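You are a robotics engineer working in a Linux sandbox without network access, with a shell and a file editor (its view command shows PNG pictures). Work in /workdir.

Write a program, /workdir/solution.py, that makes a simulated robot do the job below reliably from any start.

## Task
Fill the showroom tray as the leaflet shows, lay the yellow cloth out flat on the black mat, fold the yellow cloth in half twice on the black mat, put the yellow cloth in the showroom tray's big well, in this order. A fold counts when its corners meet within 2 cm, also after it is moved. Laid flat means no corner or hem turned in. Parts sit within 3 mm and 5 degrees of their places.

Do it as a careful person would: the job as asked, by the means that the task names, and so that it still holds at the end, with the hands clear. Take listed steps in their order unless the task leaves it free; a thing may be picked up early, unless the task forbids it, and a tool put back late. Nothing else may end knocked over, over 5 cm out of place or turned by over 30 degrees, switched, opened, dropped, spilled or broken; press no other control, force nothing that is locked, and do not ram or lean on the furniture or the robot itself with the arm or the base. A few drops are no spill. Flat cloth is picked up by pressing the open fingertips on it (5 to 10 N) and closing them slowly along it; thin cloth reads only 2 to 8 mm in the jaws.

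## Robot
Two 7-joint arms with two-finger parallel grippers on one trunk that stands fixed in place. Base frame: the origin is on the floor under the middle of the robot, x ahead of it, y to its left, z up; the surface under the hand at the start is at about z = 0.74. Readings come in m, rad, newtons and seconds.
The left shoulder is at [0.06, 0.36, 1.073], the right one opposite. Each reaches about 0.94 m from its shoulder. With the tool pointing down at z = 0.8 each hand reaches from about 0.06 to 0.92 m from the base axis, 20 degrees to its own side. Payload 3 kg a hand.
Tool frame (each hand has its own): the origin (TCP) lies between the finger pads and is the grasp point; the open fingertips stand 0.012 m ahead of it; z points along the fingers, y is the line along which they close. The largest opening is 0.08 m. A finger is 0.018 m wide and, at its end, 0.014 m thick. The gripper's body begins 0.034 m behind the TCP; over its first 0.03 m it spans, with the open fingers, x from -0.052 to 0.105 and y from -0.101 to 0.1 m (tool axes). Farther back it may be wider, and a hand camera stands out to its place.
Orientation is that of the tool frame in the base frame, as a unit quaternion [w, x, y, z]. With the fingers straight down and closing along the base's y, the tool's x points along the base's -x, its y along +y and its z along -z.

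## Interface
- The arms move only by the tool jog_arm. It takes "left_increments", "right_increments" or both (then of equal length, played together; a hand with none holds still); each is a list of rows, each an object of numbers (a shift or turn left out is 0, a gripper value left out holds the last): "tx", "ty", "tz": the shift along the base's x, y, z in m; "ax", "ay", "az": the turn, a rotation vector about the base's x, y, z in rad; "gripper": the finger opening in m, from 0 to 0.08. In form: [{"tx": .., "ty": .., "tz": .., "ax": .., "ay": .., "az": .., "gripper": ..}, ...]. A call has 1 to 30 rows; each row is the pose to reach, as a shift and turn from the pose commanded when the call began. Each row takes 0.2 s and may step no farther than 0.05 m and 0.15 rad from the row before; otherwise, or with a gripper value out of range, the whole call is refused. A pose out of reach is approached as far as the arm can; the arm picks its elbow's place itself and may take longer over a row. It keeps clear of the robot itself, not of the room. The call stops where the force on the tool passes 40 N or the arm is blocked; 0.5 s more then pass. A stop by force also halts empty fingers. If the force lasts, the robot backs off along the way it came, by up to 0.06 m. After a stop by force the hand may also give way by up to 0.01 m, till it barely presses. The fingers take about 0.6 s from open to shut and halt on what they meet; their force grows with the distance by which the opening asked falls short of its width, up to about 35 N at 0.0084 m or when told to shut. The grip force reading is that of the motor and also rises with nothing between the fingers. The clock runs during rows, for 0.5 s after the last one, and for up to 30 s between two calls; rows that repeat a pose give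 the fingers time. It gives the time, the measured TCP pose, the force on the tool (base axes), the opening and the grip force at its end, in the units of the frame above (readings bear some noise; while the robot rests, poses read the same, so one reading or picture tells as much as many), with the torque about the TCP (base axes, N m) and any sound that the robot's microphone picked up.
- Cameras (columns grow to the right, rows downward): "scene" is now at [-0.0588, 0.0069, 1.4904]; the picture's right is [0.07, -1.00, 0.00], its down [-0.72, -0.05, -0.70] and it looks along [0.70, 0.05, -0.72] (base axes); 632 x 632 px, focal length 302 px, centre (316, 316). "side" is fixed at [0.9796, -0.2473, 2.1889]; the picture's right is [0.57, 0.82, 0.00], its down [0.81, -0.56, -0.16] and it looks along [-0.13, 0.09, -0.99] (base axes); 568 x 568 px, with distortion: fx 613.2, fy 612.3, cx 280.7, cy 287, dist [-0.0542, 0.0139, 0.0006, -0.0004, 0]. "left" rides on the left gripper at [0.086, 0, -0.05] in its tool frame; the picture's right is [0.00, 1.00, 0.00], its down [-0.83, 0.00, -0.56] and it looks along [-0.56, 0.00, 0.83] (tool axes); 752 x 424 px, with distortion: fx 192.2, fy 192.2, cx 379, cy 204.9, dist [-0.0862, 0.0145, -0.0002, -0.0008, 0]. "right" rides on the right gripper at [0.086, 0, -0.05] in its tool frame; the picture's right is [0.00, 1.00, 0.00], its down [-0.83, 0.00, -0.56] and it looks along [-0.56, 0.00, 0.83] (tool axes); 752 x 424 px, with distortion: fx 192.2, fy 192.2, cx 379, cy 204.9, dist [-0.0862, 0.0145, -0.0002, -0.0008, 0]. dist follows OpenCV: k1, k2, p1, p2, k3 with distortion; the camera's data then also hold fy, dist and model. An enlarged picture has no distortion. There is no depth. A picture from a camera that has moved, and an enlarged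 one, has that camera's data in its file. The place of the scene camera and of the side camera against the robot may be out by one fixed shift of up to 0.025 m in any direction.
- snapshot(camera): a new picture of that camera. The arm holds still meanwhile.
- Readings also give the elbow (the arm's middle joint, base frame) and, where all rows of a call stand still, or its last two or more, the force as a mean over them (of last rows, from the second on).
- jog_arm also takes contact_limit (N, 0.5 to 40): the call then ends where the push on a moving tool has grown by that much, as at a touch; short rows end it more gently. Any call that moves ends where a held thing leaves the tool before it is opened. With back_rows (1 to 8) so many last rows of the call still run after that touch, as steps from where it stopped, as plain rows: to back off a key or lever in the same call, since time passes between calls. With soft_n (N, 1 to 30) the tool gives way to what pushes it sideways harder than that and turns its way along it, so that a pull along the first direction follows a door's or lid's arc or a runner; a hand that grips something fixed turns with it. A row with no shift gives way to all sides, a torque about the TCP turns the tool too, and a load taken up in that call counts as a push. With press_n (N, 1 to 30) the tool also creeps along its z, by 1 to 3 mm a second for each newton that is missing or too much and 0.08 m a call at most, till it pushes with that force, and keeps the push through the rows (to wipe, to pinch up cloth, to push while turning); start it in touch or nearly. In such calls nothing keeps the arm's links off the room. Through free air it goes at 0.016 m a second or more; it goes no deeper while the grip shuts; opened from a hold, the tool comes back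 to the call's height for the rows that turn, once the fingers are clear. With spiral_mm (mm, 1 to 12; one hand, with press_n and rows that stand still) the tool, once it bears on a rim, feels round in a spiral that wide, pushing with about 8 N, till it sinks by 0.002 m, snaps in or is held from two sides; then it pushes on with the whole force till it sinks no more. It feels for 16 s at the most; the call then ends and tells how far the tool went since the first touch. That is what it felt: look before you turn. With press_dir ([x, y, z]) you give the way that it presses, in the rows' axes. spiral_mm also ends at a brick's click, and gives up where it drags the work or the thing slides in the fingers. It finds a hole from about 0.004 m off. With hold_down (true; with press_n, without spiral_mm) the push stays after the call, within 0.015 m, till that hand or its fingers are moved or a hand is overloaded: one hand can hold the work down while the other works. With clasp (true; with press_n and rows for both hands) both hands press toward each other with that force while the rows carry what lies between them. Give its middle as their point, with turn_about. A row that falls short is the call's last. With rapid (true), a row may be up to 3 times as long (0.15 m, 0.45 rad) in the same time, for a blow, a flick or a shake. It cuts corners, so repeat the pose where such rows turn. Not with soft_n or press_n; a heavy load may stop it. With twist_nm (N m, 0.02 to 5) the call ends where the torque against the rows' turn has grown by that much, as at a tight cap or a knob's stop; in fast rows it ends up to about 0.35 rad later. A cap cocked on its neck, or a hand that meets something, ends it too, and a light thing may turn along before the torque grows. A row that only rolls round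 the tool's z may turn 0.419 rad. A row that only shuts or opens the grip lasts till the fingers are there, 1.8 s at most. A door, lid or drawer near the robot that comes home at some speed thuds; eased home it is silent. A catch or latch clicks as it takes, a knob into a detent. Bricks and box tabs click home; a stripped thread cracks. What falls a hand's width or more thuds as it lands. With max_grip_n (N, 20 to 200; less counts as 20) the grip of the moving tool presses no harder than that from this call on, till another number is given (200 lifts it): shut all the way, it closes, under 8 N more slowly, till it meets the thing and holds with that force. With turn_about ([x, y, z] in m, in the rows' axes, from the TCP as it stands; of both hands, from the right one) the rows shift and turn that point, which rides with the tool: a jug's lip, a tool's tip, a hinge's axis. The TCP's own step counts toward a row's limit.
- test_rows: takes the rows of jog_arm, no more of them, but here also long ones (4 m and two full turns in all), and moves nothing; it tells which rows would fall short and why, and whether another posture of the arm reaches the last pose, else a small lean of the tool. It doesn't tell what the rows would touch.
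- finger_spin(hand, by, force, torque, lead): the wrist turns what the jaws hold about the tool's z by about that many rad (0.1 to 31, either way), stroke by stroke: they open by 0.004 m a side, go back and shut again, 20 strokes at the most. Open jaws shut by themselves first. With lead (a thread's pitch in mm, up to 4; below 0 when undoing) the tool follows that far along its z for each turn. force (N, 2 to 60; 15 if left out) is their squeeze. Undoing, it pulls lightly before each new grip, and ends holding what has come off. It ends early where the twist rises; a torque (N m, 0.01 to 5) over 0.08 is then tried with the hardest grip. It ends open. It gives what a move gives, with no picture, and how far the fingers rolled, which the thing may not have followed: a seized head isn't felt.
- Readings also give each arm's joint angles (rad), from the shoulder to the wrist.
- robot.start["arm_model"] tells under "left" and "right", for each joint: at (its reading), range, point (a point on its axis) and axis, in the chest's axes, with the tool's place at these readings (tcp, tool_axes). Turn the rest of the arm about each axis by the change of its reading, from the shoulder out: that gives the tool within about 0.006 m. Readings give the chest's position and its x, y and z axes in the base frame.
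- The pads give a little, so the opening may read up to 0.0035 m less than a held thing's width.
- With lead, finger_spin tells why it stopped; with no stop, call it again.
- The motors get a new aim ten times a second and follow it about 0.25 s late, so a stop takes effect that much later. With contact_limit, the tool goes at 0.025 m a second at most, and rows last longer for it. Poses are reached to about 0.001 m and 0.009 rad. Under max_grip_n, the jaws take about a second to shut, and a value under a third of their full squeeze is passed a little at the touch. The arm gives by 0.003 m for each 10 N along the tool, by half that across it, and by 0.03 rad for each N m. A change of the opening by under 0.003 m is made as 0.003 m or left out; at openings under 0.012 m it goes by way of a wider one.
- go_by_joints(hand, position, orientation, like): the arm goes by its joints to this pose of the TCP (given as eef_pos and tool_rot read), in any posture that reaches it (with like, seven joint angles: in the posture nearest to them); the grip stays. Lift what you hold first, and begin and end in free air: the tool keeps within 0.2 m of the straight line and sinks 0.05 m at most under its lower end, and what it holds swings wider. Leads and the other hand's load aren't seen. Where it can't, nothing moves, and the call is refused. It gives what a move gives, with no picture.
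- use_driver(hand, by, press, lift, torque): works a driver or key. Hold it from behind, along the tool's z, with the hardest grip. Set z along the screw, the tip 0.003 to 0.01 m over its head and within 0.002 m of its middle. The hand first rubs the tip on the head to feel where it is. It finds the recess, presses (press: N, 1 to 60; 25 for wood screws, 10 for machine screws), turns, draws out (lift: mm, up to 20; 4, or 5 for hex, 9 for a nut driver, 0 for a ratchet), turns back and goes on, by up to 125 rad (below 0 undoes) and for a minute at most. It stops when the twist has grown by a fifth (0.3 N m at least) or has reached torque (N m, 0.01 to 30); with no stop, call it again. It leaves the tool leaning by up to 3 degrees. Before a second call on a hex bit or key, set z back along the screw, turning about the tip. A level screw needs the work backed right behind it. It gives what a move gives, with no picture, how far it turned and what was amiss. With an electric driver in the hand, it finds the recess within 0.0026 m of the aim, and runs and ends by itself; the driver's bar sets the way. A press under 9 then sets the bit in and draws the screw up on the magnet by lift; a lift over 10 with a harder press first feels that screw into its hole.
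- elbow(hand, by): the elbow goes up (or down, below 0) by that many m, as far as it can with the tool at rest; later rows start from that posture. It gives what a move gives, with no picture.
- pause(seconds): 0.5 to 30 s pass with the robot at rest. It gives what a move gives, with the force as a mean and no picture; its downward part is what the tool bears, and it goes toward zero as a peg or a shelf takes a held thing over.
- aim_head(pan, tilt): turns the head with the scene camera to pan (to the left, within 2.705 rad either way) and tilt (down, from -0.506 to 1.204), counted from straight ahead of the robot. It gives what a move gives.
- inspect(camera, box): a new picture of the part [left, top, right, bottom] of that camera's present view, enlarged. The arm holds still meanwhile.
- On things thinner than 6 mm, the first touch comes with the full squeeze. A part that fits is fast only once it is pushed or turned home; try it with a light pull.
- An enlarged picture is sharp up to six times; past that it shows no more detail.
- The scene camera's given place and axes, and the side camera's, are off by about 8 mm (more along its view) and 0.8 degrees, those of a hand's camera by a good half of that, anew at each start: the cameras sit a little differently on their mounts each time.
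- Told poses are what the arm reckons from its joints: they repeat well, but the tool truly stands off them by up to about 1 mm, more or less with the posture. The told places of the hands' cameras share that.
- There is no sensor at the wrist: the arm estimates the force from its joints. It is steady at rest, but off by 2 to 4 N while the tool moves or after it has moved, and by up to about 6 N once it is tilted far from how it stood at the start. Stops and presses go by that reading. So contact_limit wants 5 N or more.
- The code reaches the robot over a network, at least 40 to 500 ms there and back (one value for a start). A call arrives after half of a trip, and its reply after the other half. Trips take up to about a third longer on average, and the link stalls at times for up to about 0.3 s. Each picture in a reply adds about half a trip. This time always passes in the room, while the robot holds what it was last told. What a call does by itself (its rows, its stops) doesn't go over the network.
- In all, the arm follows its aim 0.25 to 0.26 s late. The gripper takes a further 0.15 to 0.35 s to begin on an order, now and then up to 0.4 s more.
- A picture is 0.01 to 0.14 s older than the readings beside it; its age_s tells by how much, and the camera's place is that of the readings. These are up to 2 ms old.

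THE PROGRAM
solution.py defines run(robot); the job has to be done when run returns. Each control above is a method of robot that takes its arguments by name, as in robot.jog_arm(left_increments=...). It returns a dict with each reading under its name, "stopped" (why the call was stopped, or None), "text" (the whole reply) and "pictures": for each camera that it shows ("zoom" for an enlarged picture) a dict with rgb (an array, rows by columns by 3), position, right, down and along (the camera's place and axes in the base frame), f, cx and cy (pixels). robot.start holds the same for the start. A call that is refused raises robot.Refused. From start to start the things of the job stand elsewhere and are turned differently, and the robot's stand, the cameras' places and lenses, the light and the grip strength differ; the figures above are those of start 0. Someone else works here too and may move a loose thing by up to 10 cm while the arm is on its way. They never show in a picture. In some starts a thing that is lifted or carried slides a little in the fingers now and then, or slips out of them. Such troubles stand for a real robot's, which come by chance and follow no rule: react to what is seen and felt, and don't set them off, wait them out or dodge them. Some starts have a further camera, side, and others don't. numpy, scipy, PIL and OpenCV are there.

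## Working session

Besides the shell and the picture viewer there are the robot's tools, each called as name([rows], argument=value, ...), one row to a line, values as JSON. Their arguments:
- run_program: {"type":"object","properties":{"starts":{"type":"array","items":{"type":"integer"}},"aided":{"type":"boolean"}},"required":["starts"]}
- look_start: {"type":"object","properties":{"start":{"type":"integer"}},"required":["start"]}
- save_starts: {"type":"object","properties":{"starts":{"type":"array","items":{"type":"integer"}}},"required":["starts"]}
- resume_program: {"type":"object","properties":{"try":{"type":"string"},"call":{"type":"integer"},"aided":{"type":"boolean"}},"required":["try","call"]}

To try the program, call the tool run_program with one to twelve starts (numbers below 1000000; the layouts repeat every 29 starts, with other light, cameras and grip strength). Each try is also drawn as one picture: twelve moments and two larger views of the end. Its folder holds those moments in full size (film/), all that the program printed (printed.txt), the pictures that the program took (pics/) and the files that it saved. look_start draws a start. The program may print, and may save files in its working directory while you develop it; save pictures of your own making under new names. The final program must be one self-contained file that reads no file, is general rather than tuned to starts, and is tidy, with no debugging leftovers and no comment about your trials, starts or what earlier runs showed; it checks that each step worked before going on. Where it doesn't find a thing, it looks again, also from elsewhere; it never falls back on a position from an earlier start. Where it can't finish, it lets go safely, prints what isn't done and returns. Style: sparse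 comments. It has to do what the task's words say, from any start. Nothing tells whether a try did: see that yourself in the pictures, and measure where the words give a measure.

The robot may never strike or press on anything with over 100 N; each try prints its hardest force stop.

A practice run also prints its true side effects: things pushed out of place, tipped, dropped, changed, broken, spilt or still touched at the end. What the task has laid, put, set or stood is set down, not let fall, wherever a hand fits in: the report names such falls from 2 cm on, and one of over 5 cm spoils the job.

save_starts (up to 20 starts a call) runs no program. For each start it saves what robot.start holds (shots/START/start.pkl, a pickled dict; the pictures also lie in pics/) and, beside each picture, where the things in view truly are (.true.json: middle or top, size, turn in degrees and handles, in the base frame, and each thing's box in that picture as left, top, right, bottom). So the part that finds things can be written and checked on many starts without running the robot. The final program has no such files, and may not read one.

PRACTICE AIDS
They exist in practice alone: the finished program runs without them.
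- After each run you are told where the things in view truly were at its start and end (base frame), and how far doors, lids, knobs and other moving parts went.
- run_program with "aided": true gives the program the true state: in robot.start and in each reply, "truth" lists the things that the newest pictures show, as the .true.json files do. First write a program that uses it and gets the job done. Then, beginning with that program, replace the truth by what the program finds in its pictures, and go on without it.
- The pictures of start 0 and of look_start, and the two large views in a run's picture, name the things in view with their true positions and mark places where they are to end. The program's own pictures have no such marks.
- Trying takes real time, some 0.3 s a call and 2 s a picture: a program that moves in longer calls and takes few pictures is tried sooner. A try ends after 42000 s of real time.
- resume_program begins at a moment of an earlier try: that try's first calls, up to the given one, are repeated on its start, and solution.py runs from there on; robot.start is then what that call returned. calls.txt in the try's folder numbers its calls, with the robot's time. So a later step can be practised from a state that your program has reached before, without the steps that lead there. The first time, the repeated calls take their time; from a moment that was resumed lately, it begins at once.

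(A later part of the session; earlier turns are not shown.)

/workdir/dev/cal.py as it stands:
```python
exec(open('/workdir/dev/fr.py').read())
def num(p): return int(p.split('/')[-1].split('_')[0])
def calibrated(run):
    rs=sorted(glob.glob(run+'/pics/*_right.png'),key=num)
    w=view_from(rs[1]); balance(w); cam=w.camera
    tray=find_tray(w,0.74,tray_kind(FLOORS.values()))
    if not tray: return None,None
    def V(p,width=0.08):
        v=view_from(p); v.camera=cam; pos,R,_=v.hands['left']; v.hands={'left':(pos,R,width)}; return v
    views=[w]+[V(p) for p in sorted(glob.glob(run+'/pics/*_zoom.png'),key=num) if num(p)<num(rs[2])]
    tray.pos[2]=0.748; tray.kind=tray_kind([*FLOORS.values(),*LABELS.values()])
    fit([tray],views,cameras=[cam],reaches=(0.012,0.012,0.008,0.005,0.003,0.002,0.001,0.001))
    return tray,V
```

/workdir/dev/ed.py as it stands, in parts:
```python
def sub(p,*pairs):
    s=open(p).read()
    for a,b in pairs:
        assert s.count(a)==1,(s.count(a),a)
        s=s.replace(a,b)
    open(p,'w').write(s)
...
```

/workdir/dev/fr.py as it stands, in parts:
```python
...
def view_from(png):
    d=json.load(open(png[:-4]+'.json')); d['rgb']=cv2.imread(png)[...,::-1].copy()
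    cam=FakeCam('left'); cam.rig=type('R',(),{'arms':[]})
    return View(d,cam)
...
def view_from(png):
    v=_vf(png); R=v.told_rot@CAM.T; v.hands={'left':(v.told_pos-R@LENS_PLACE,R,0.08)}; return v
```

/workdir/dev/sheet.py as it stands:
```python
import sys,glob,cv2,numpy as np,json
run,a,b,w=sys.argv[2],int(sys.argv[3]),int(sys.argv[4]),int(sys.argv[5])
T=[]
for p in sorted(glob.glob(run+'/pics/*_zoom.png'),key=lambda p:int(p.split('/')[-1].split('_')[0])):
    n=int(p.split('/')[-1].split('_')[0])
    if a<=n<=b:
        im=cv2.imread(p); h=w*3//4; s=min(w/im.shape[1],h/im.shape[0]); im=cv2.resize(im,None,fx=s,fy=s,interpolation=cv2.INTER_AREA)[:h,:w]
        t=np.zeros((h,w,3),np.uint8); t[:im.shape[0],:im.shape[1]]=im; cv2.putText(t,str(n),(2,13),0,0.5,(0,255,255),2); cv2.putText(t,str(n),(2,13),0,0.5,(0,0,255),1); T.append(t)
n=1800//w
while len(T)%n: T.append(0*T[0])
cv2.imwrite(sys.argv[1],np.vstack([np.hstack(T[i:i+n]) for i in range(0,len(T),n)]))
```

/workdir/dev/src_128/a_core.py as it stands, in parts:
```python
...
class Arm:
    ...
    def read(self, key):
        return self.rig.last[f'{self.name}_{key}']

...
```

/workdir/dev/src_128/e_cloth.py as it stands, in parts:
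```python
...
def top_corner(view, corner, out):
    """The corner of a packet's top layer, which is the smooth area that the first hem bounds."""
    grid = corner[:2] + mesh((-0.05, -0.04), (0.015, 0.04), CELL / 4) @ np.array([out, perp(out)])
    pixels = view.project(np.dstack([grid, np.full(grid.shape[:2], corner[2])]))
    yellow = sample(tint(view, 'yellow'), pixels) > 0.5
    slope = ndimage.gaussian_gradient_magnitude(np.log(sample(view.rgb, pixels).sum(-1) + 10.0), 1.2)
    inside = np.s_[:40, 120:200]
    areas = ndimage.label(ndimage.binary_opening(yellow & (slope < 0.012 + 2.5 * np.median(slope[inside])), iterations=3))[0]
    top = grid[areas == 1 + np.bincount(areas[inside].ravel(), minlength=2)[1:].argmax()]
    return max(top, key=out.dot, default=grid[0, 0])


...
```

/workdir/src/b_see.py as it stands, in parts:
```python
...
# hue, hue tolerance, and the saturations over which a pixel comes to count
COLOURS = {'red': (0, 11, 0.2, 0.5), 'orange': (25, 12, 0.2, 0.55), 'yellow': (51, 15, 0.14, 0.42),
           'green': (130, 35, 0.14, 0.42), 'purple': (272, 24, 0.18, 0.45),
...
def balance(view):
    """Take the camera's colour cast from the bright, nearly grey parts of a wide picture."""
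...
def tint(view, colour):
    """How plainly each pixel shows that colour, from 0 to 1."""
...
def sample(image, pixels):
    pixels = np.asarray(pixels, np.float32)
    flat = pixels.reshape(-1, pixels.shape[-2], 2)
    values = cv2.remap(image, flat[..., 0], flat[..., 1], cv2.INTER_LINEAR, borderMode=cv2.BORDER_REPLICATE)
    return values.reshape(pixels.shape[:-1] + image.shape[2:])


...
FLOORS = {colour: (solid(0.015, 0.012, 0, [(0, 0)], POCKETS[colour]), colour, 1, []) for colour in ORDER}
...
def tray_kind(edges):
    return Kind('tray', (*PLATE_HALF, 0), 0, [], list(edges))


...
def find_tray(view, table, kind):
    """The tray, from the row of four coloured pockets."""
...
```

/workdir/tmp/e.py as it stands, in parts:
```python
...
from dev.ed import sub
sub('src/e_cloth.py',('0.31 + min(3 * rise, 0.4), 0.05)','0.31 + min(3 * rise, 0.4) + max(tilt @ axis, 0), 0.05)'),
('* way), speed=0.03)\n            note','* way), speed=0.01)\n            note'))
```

View /tmp/hem1.jpg

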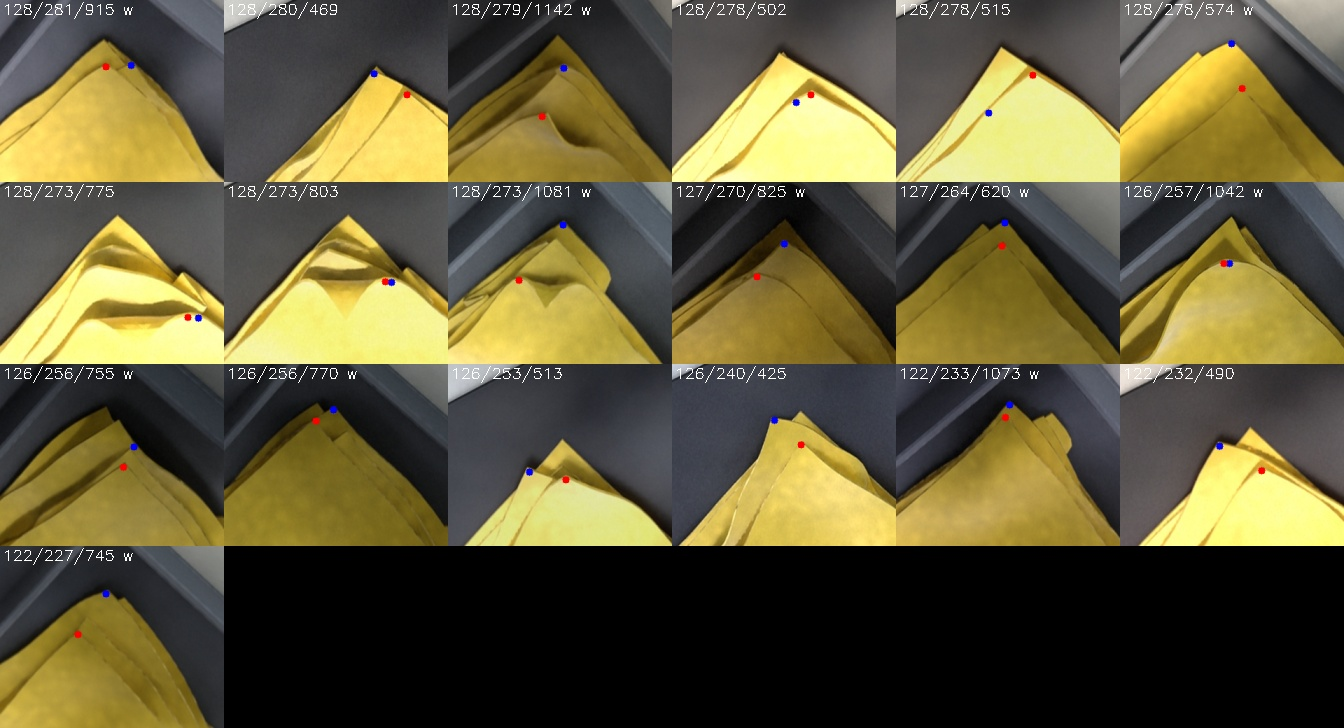

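```bash
cd /workdir && python3 - <<'E'
import sys; sys.path.insert(0,'dev')
from ed import sub
sub('src/e_cloth.py',("""    yellow = sample(tint(view, 'yellow'), pixels) > 0.5
    slope =""","""    slope ="""),
("""    areas = ndimage.label(ndimage.binary_opening(yellow & (slope < 0.012 + 2.5 * np.median(slope[inside])), iterations=3))[0]
    top = grid[areas == 1 + np.bincount(areas[inside].ravel(), minlength=2)[1:].argmax()]
""","""    marks = ndimage.label(slope > 0.012 + 2.5 * np.median(slope[inside]), np.ones((3, 3)))[0]
    smooth = (marks == 0) | (np.bincount(marks.ravel())[marks] < 25)
    # A faint hem shows as a broken line, so the area spreads through wide openings only.
    areas = ndimage.label(ndimage.distance_transform_edt(smooth) > 10)[0]
    core = areas == 1 + np.bincount(areas[inside].ravel(), minlength=2)[1:].argmax()
    top = grid[ndimage.binary_dilation(core, iterations=18, mask=ndimage.binary_opening(smooth, iterations=3))]
"""))
sub('src/b_see.py',("'yellow': (51, 15,","'yellow': (53, 17,"))
E
for r in 128_start281 127_start272 127_start268 128_start268 128_start282 128_start280; do echo $r; head -26 runs/$r/calls.txt | awk '{printf "%s:%s ", $2, substr($4,1,3)}'; echo; done
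cat > /tmp/t0.py <<'E'
exec(open('/workdir/dev/cal.py').read())
for run in sorted(glob.glob('runs/12[678]_*')):
    rs=sorted(glob.glob(run+'/pics/*_right.png'),key=num)
    w=view_from(rs[1]); balance(w); t0=find_tray(w,0.74,tray_kind(FLOORS.values()))
    tray,V=calibrated(run)
    print(run,t0.pos,tray.pos,round(tray.support,2),V(rs[1]).camera.mount*1000,len(rs))
E
python3 /tmp/t0.py; python3 dev/sheet.py /tmp/a261.jpg runs/126_start261 150 400 150
```

```text
128_start281
2.1:jog 3.7:jog 3.9:sna 8.1:jog 10.1:jog 12.1:jog 14.0:jog 15.0:jog 16.5:jog 19.9:jog 20.1:ins 21.2:jog 22.8:jog 23.1:ins 26.0:jog 26.2:ins 28.0:jog 28.2:ins 31.6:jog 31.8:ins 34.0:jog 34.3:ins 38.0:jog 38.3:ins 40.9:jog 41.2:ins 
127_start272
1.9:jog 3.9:jog 4.0:sna 8.0:jog 9.9:jog 11.7:jog 13.6:jog 15.4:jog 16.4:jog 17.2:jog 20.5:jog 20.6:ins 22.1:jog 22.2:ins 25.0:jog 25.1:ins 26.6:jog 26.7:ins 29.9:jog 30.0:ins 31.3:jog 31.4:ins 34.9:jog 35.0:ins 36.7:jog 36.9:ins 
127_start268
2.2:jog 3.6:jog 3.6:sna 7.6:jog 9.3:jog 11.1:jog 12.9:jog 13.8:jog 14.6:jog 17.8:jog 17.9:ins 19.3:jog 19.3:ins 21.9:jog 22.0:ins 23.4:jog 23.5:ins 26.5:jog 26.6:ins 29.6:jog 29.7:ins 31.5:jog 31.5:ins 37.3:jog 39.2:jog 39.3:sna 
128_start268
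2.2:jog 3.6:jog 3.7:sna 7.7:jog 9.5:jog 11.2:jog 13.0:jog 14.0:jog 14.8:jog 18.1:jog 18.2:ins 19.8:jog 19.9:ins 22.5:jog 22.6:ins 24.0:jog 24.1:ins 27.1:jog 27.1:ins 30.2:jog 30.2:ins 32.0:jog 32.1:ins 37.8:jog 39.7:jog 39.8:sna 
128_start282
2.0:jog 3.6:jog 3.6:sna 7.5:jog 9.3:jog 11.1:jog 12.8:jog 14.3:jog 15.1:jog 18.4:jog 18.5:ins 19.9:jog 20.0:ins 22.6:jog 22.7:ins 24.1:jog 24.2:ins 27.2:jog 27.2:ins 28.4:jog 28.5:ins 31.9:jog 32.0:ins 33.6:jog 33.7:ins 39.2:jog 
128_start280
2.7:jog 5.6:jog 6.0:sna 11.1:jog 13.2:jog 15.3:jog 17.5:jog 19.4:jog 20.5:jog 24.2:jog 24.6:ins 26.5:jog 26.9:ins 30.1:jog 30.5:ins 32.5:jog 33.0:ins 36.5:jog 36.8:ins 38.5:jog 38.9:ins 42.9:jog 43.3:ins 45.4:jog 45.9:ins 52.0:jog 
runs/126_start240 [ 0.6412 -0.3834  0.7428] [ 0.6385 -0.3842  0.748 ] 0.9 [ 0.7587  1.4156 -7.3453  3.2421 -4.2693 -0.3826] 18
runs/126_start241 [ 0.6353 -0.3418  0.7549] [ 0.6377 -0.3349  0.748 ] 0.97 [ 5.2957 -3.3026  6.3811 -4.9456  4.8017 -1.5051] 21
runs/126_start252 [ 0.6344 -0.2901  0.7584] [ 0.6388 -0.2845  0.748 ] 0.96 [ 2.594  -1.7344  8.4561 -2.1674  2.1286  9.8499] 18
runs/126_start253 [ 0.6408 -0.336   0.7546] [ 0.6386 -0.334   0.748 ] 0.98 [ 1.7709 -6.0494  4.0574 -1.281   1.3171 -0.3602] 22
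runs/126_start254 [ 0.631  -0.3403  0.7511] [ 0.6379 -0.335   0.748 ] 0.98 [  4.178   -0.3313   4.0624 -13.4337   7.985  -10.8185] 21
runs/126_start255 [ 0.637  -0.2376  0.7541] [ 0.6381 -0.2347  0.748 ] 0.99 [ 2.0613 -3.3067  5.2184 -6.2036  1.7014 -4.7383] 19
runs/126_start256 [ 0.6328 -0.4402  0.7499] [ 0.6378 -0.434   0.748 ] 0.96 [ 5.2929  2.7976  1.8816 -4.8181 -1.3534 12.4593] 23
runs/126_start257 [ 0.6395 -0.4359  0.7458] [ 0.6381 -0.4347  0.748 ] 0.98 [ 2.7147  2.6307 -3.8819  9.1185 -4.8874  4.9774] 22
runs/126_start258 [ 0.6354 -0.3407  0.7558] [ 0.6382 -0.3348  0.748 ] 0.92 [ 5.4007 -0.6292  8.1998  1.854   2.8714 -3.869 ] 17
runs/126_start259 [ 0.6427 -0.3853  0.7452] [ 0.638  -0.3848  0.748 ] 0.97 [ 2.93   -2.9827 -6.3425  3.3745 -5.0099 -2.2158] 22
runs/126_start260 [ 0.6427 -0.3385  0.7509] [ 0.6381 -0.3353  0.748 ] 0.95 [ 2.9787 -2.0355 -2.5095 11.3939 -3.584   9.7741] 23
runs/126_start261 [ 0.6354 -0.333   0.7497] [ 0.6381 -0.3348  0.748 ] 0.96 [ 0.2973  0.5838  1.1327 -0.4961 -4.8465 -4.3988] 35
runs/127_start252 [ 0.6344 -0.2903  0.7588] [ 0.6387 -0.2846  0.748 ] 0.97 [ 2.4311 -1.4614  8.4091 -0.8168  2.873   9.9031] 18
runs/127_start262 [ 0.6423 -0.284   0.7482] [ 0.6384 -0.2843  0.748 ] 0.96 [-3.2723 -2.0939 -1.9905  5.629   8.0809 -4.3464] 20
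runs/127_start263 [ 0.6794 -0.3364  0.7555] [ 0.6877 -0.3339  0.748 ] 0.96 [ 2.4898  1.3885  7.8082 -5.746  -1.9804 -0.3772] 30
runs/127_start264 [ 0.6795 -0.4351  0.7569] [ 0.6873 -0.4345  0.748 ] 0.95 [-2.1696  3.8774  9.2389  7.3208  9.016  -8.8385] 24
runs/127_start265 [ 0.639  -0.3317  0.7422] [ 0.6379 -0.3359  0.748 ] 0.98 [-1.3587  1.1955 -7.3002  2.358  -4.489  -7.9964] 21
runs/127_start266 [ 0.6345 -0.284   0.7472] [ 0.6383 -0.285   0.748 ] 0.96 [ 2.0699  1.8058  0.3051 -4.8282 -4.2456 -9.878 ] 22
runs/127_start267 [ 0.6319 -0.3859  0.7534] [ 0.6381 -0.3846  0.748 ] 0.97 [ 2.4693  1.4934  6.5294 -5.7677 -2.7259  1.7568] 20
runs/127_start268 [ 0.6856 -0.3841  0.7539] [ 0.6883 -0.3849  0.748 ] 0.93 [-0.4236 -2.1403  5.539  -4.0343 -2.2498  1.5535] 23
runs/127_start269 [ 0.6373 -0.3822  0.7509] [ 0.6375 -0.3846  0.748 ] 0.99 [-3.8248 -2.1996 -1.1205 -0.4449  5.7054 -3.4516] 18
runs/127_start270 [ 0.6363 -0.3391  0.7483] [ 0.6381 -0.3349  0.748 ] 0.96 [ 2.4801  1.0978 -1.2249 -0.9136  6.9002 -5.1085] 21
runs/127_start271 [ 0.6404 -0.2364  0.7521] [ 0.6379 -0.234   0.748 ] 0.96 [ 2.8026 -3.3026  1.6893  2.8702 -0.8829 -1.8951] 21
runs/127_start272 [ 0.6338 -0.3359  0.7535] [ 0.6383 -0.3346  0.748 ] 0.96 [ 2.1763 -0.8632  6.1272 -6.0596 -1.3518 -6.7207] 21
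runs/128_start263 [ 0.6799 -0.3363  0.7557] [ 0.6878 -0.3338  0.748 ] 0.96 [ 2.4622  1.3997  7.7422 -5.5915 -2.0933  0.5405] 27
runs/128_start268 [ 0.6856 -0.3838  0.7555] [ 0.6882 -0.3852  0.748 ] 0.91 [ 0.0329 -1.3678  5.7777  0.2386 -3.7085 -0.2494] 21
runs/128_start273 [ 0.6352 -0.332   0.7536] [ 0.6384 -0.3345  0.748 ] 0.98 [-0.9778  1.3033  6.6651  4.2858 -7.8878  3.0557] 27
runs/128_start274 [ 0.6447 -0.3384  0.7472] [ 0.6381 -0.3352  0.748 ] 0.97 [ 3.8254 -4.6343 -5.913   4.9706  0.2635 -2.3761] 19
runs/128_start275 [ 0.64   -0.3875  0.7546] [ 0.6387 -0.3843  0.748 ] 0.97 [ 4.0086 -1.1961  5.6468  6.9591 -7.1132 10.8828] 22
runs/128_start276 [ 0.6344 -0.2331  0.7437] [ 0.6378 -0.2354  0.748 ] 0.95 [ -0.9907   1.4108  -5.2424 -10.6485  -4.6217  -5.3506] 23
runs/128_start277 [ 0.6381 -0.4348  0.7549] [ 0.6382 -0.4344  0.748 ] 0.97 [ 1.1757 -4.3787  6.5992 -3.1054 -0.4994 -3.4028] 22
runs/128_start278 [ 0.6305 -0.3933  0.7547] [ 0.6383 -0.3851  0.748 ] 0.97 [5.8834 4.626  6.4822 1.6647 3.9048 5.6711] 23
runs/128_start279 [ 0.6297 -0.3331  0.7536] [ 0.638  -0.3345  0.748 ] 0.97 [-0.1888  4.3698  6.7133 -2.217  -6.3954  5.0966] 26
runs/128_start280 [ 0.6423 -0.3869  0.7471] [ 0.6376 -0.3847  0.748 ] 0.99 [ 3.4348 -4.9168 -5.2638 -1.4535 -1.6587  0.0035] 20
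runs/128_start281 [ 0.6364 -0.2837  0.7417] [ 0.6419 -0.2842  0.748 ] 0.92 [-0.7542  0.8484 -6.5512 -7.6608 -3.0289  6.9459] 36
runs/128_start282 [ 0.639  -0.3343  0.7544] [ 0.6388 -0.3347  0.748 ] 0.88 [ 1.1191  1.6258  4.5841 11.9086 -0.6223 -7.3691] 20
```

View /tmp/a261.jpg

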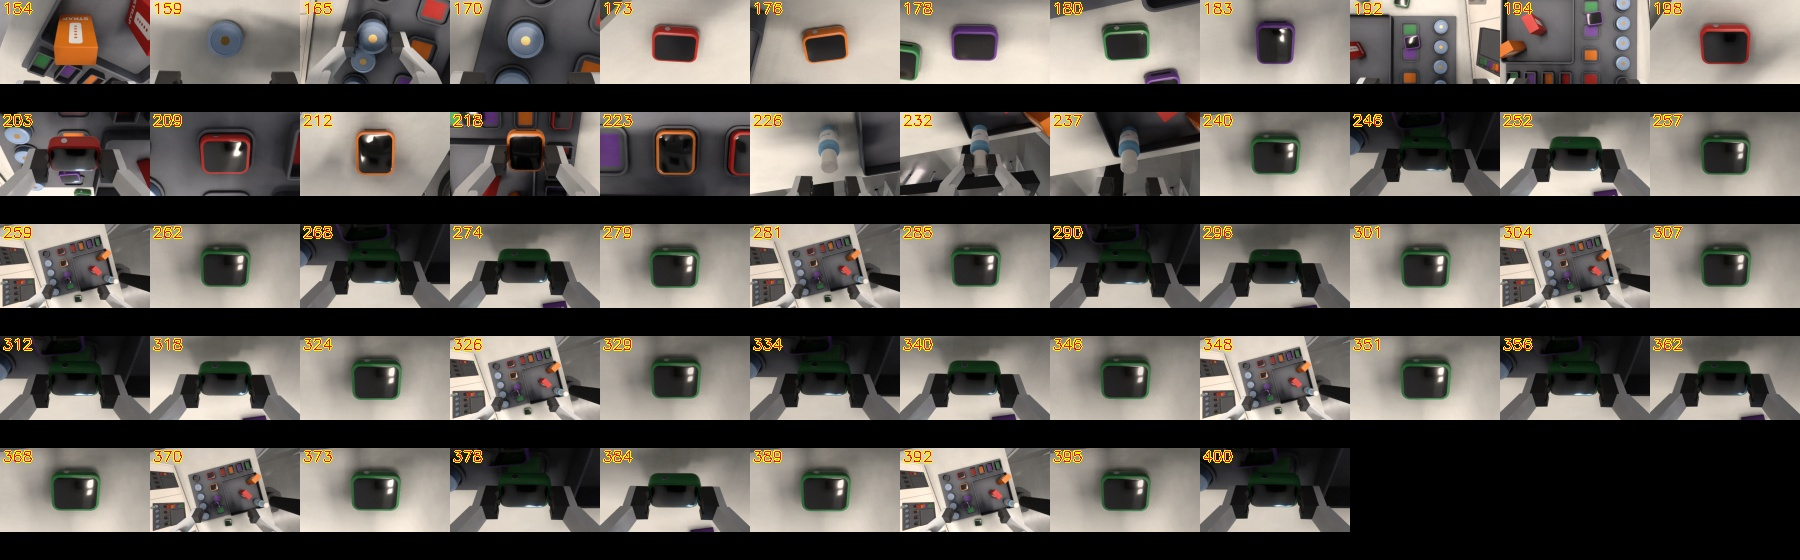

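```bash
cd /workdir && wc -l src/*.py && diff -r dev/src_128 src | head -150
```

```text
   338 src/a_core.py
   468 src/b_see.py
   326 src/c_room.py
   532 src/d_tray.py
   754 src/e_cloth.py
    39 src/f_main.py
  2457 total
diff -r dev/src_128/b_see.py src/b_see.py
6c6
< COLOURS = {'red': (0, 11, 0.2, 0.5), 'orange': (25, 12, 0.2, 0.55), 'yellow': (51, 15, 0.14, 0.42),
---
> COLOURS = {'red': (0, 11, 0.2, 0.5), 'orange': (25, 12, 0.2, 0.55), 'yellow': (53, 17, 0.14, 0.42),
401c401
<                 thing = leaning
---
>                 thing = leaning if leaning.fallen else leaning.rest(rot_z(leaning.yaw), floor(leaning.pos[:2]))
diff -r dev/src_128/d_tray.py src/d_tray.py
474a475,476
>         if 0.8 < part.rot[2, 2] < 0.999:
>             part.rest(rot_z(part.yaw), room.floor(part.pos[:2]))
diff -r dev/src_128/e_cloth.py src/e_cloth.py
100d99
<     yellow = sample(tint(view, 'yellow'), pixels) > 0.5
103,104c102,107
<     areas = ndimage.label(ndimage.binary_opening(yellow & (slope < 0.012 + 2.5 * np.median(slope[inside])), iterations=3))[0]
<     top = grid[areas == 1 + np.bincount(areas[inside].ravel(), minlength=2)[1:].argmax()]
---
>     marks = ndimage.label(slope > 0.012 + 2.5 * np.median(slope[inside]), np.ones((3, 3)))[0]
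>     smooth = (marks == 0) | (np.bincount(marks.ravel())[marks] < 25)
>     # A faint hem shows as a broken line, so the area spreads through wide openings only.
>     areas = ndimage.label(ndimage.distance_transform_edt(smooth) > 10)[0]
>     core = areas == 1 + np.bincount(areas[inside].ravel(), minlength=2)[1:].argmax()
>     top = grid[ndimage.binary_dilation(core, iterations=18, mask=ndimage.binary_opening(smooth, iterations=3))]
```

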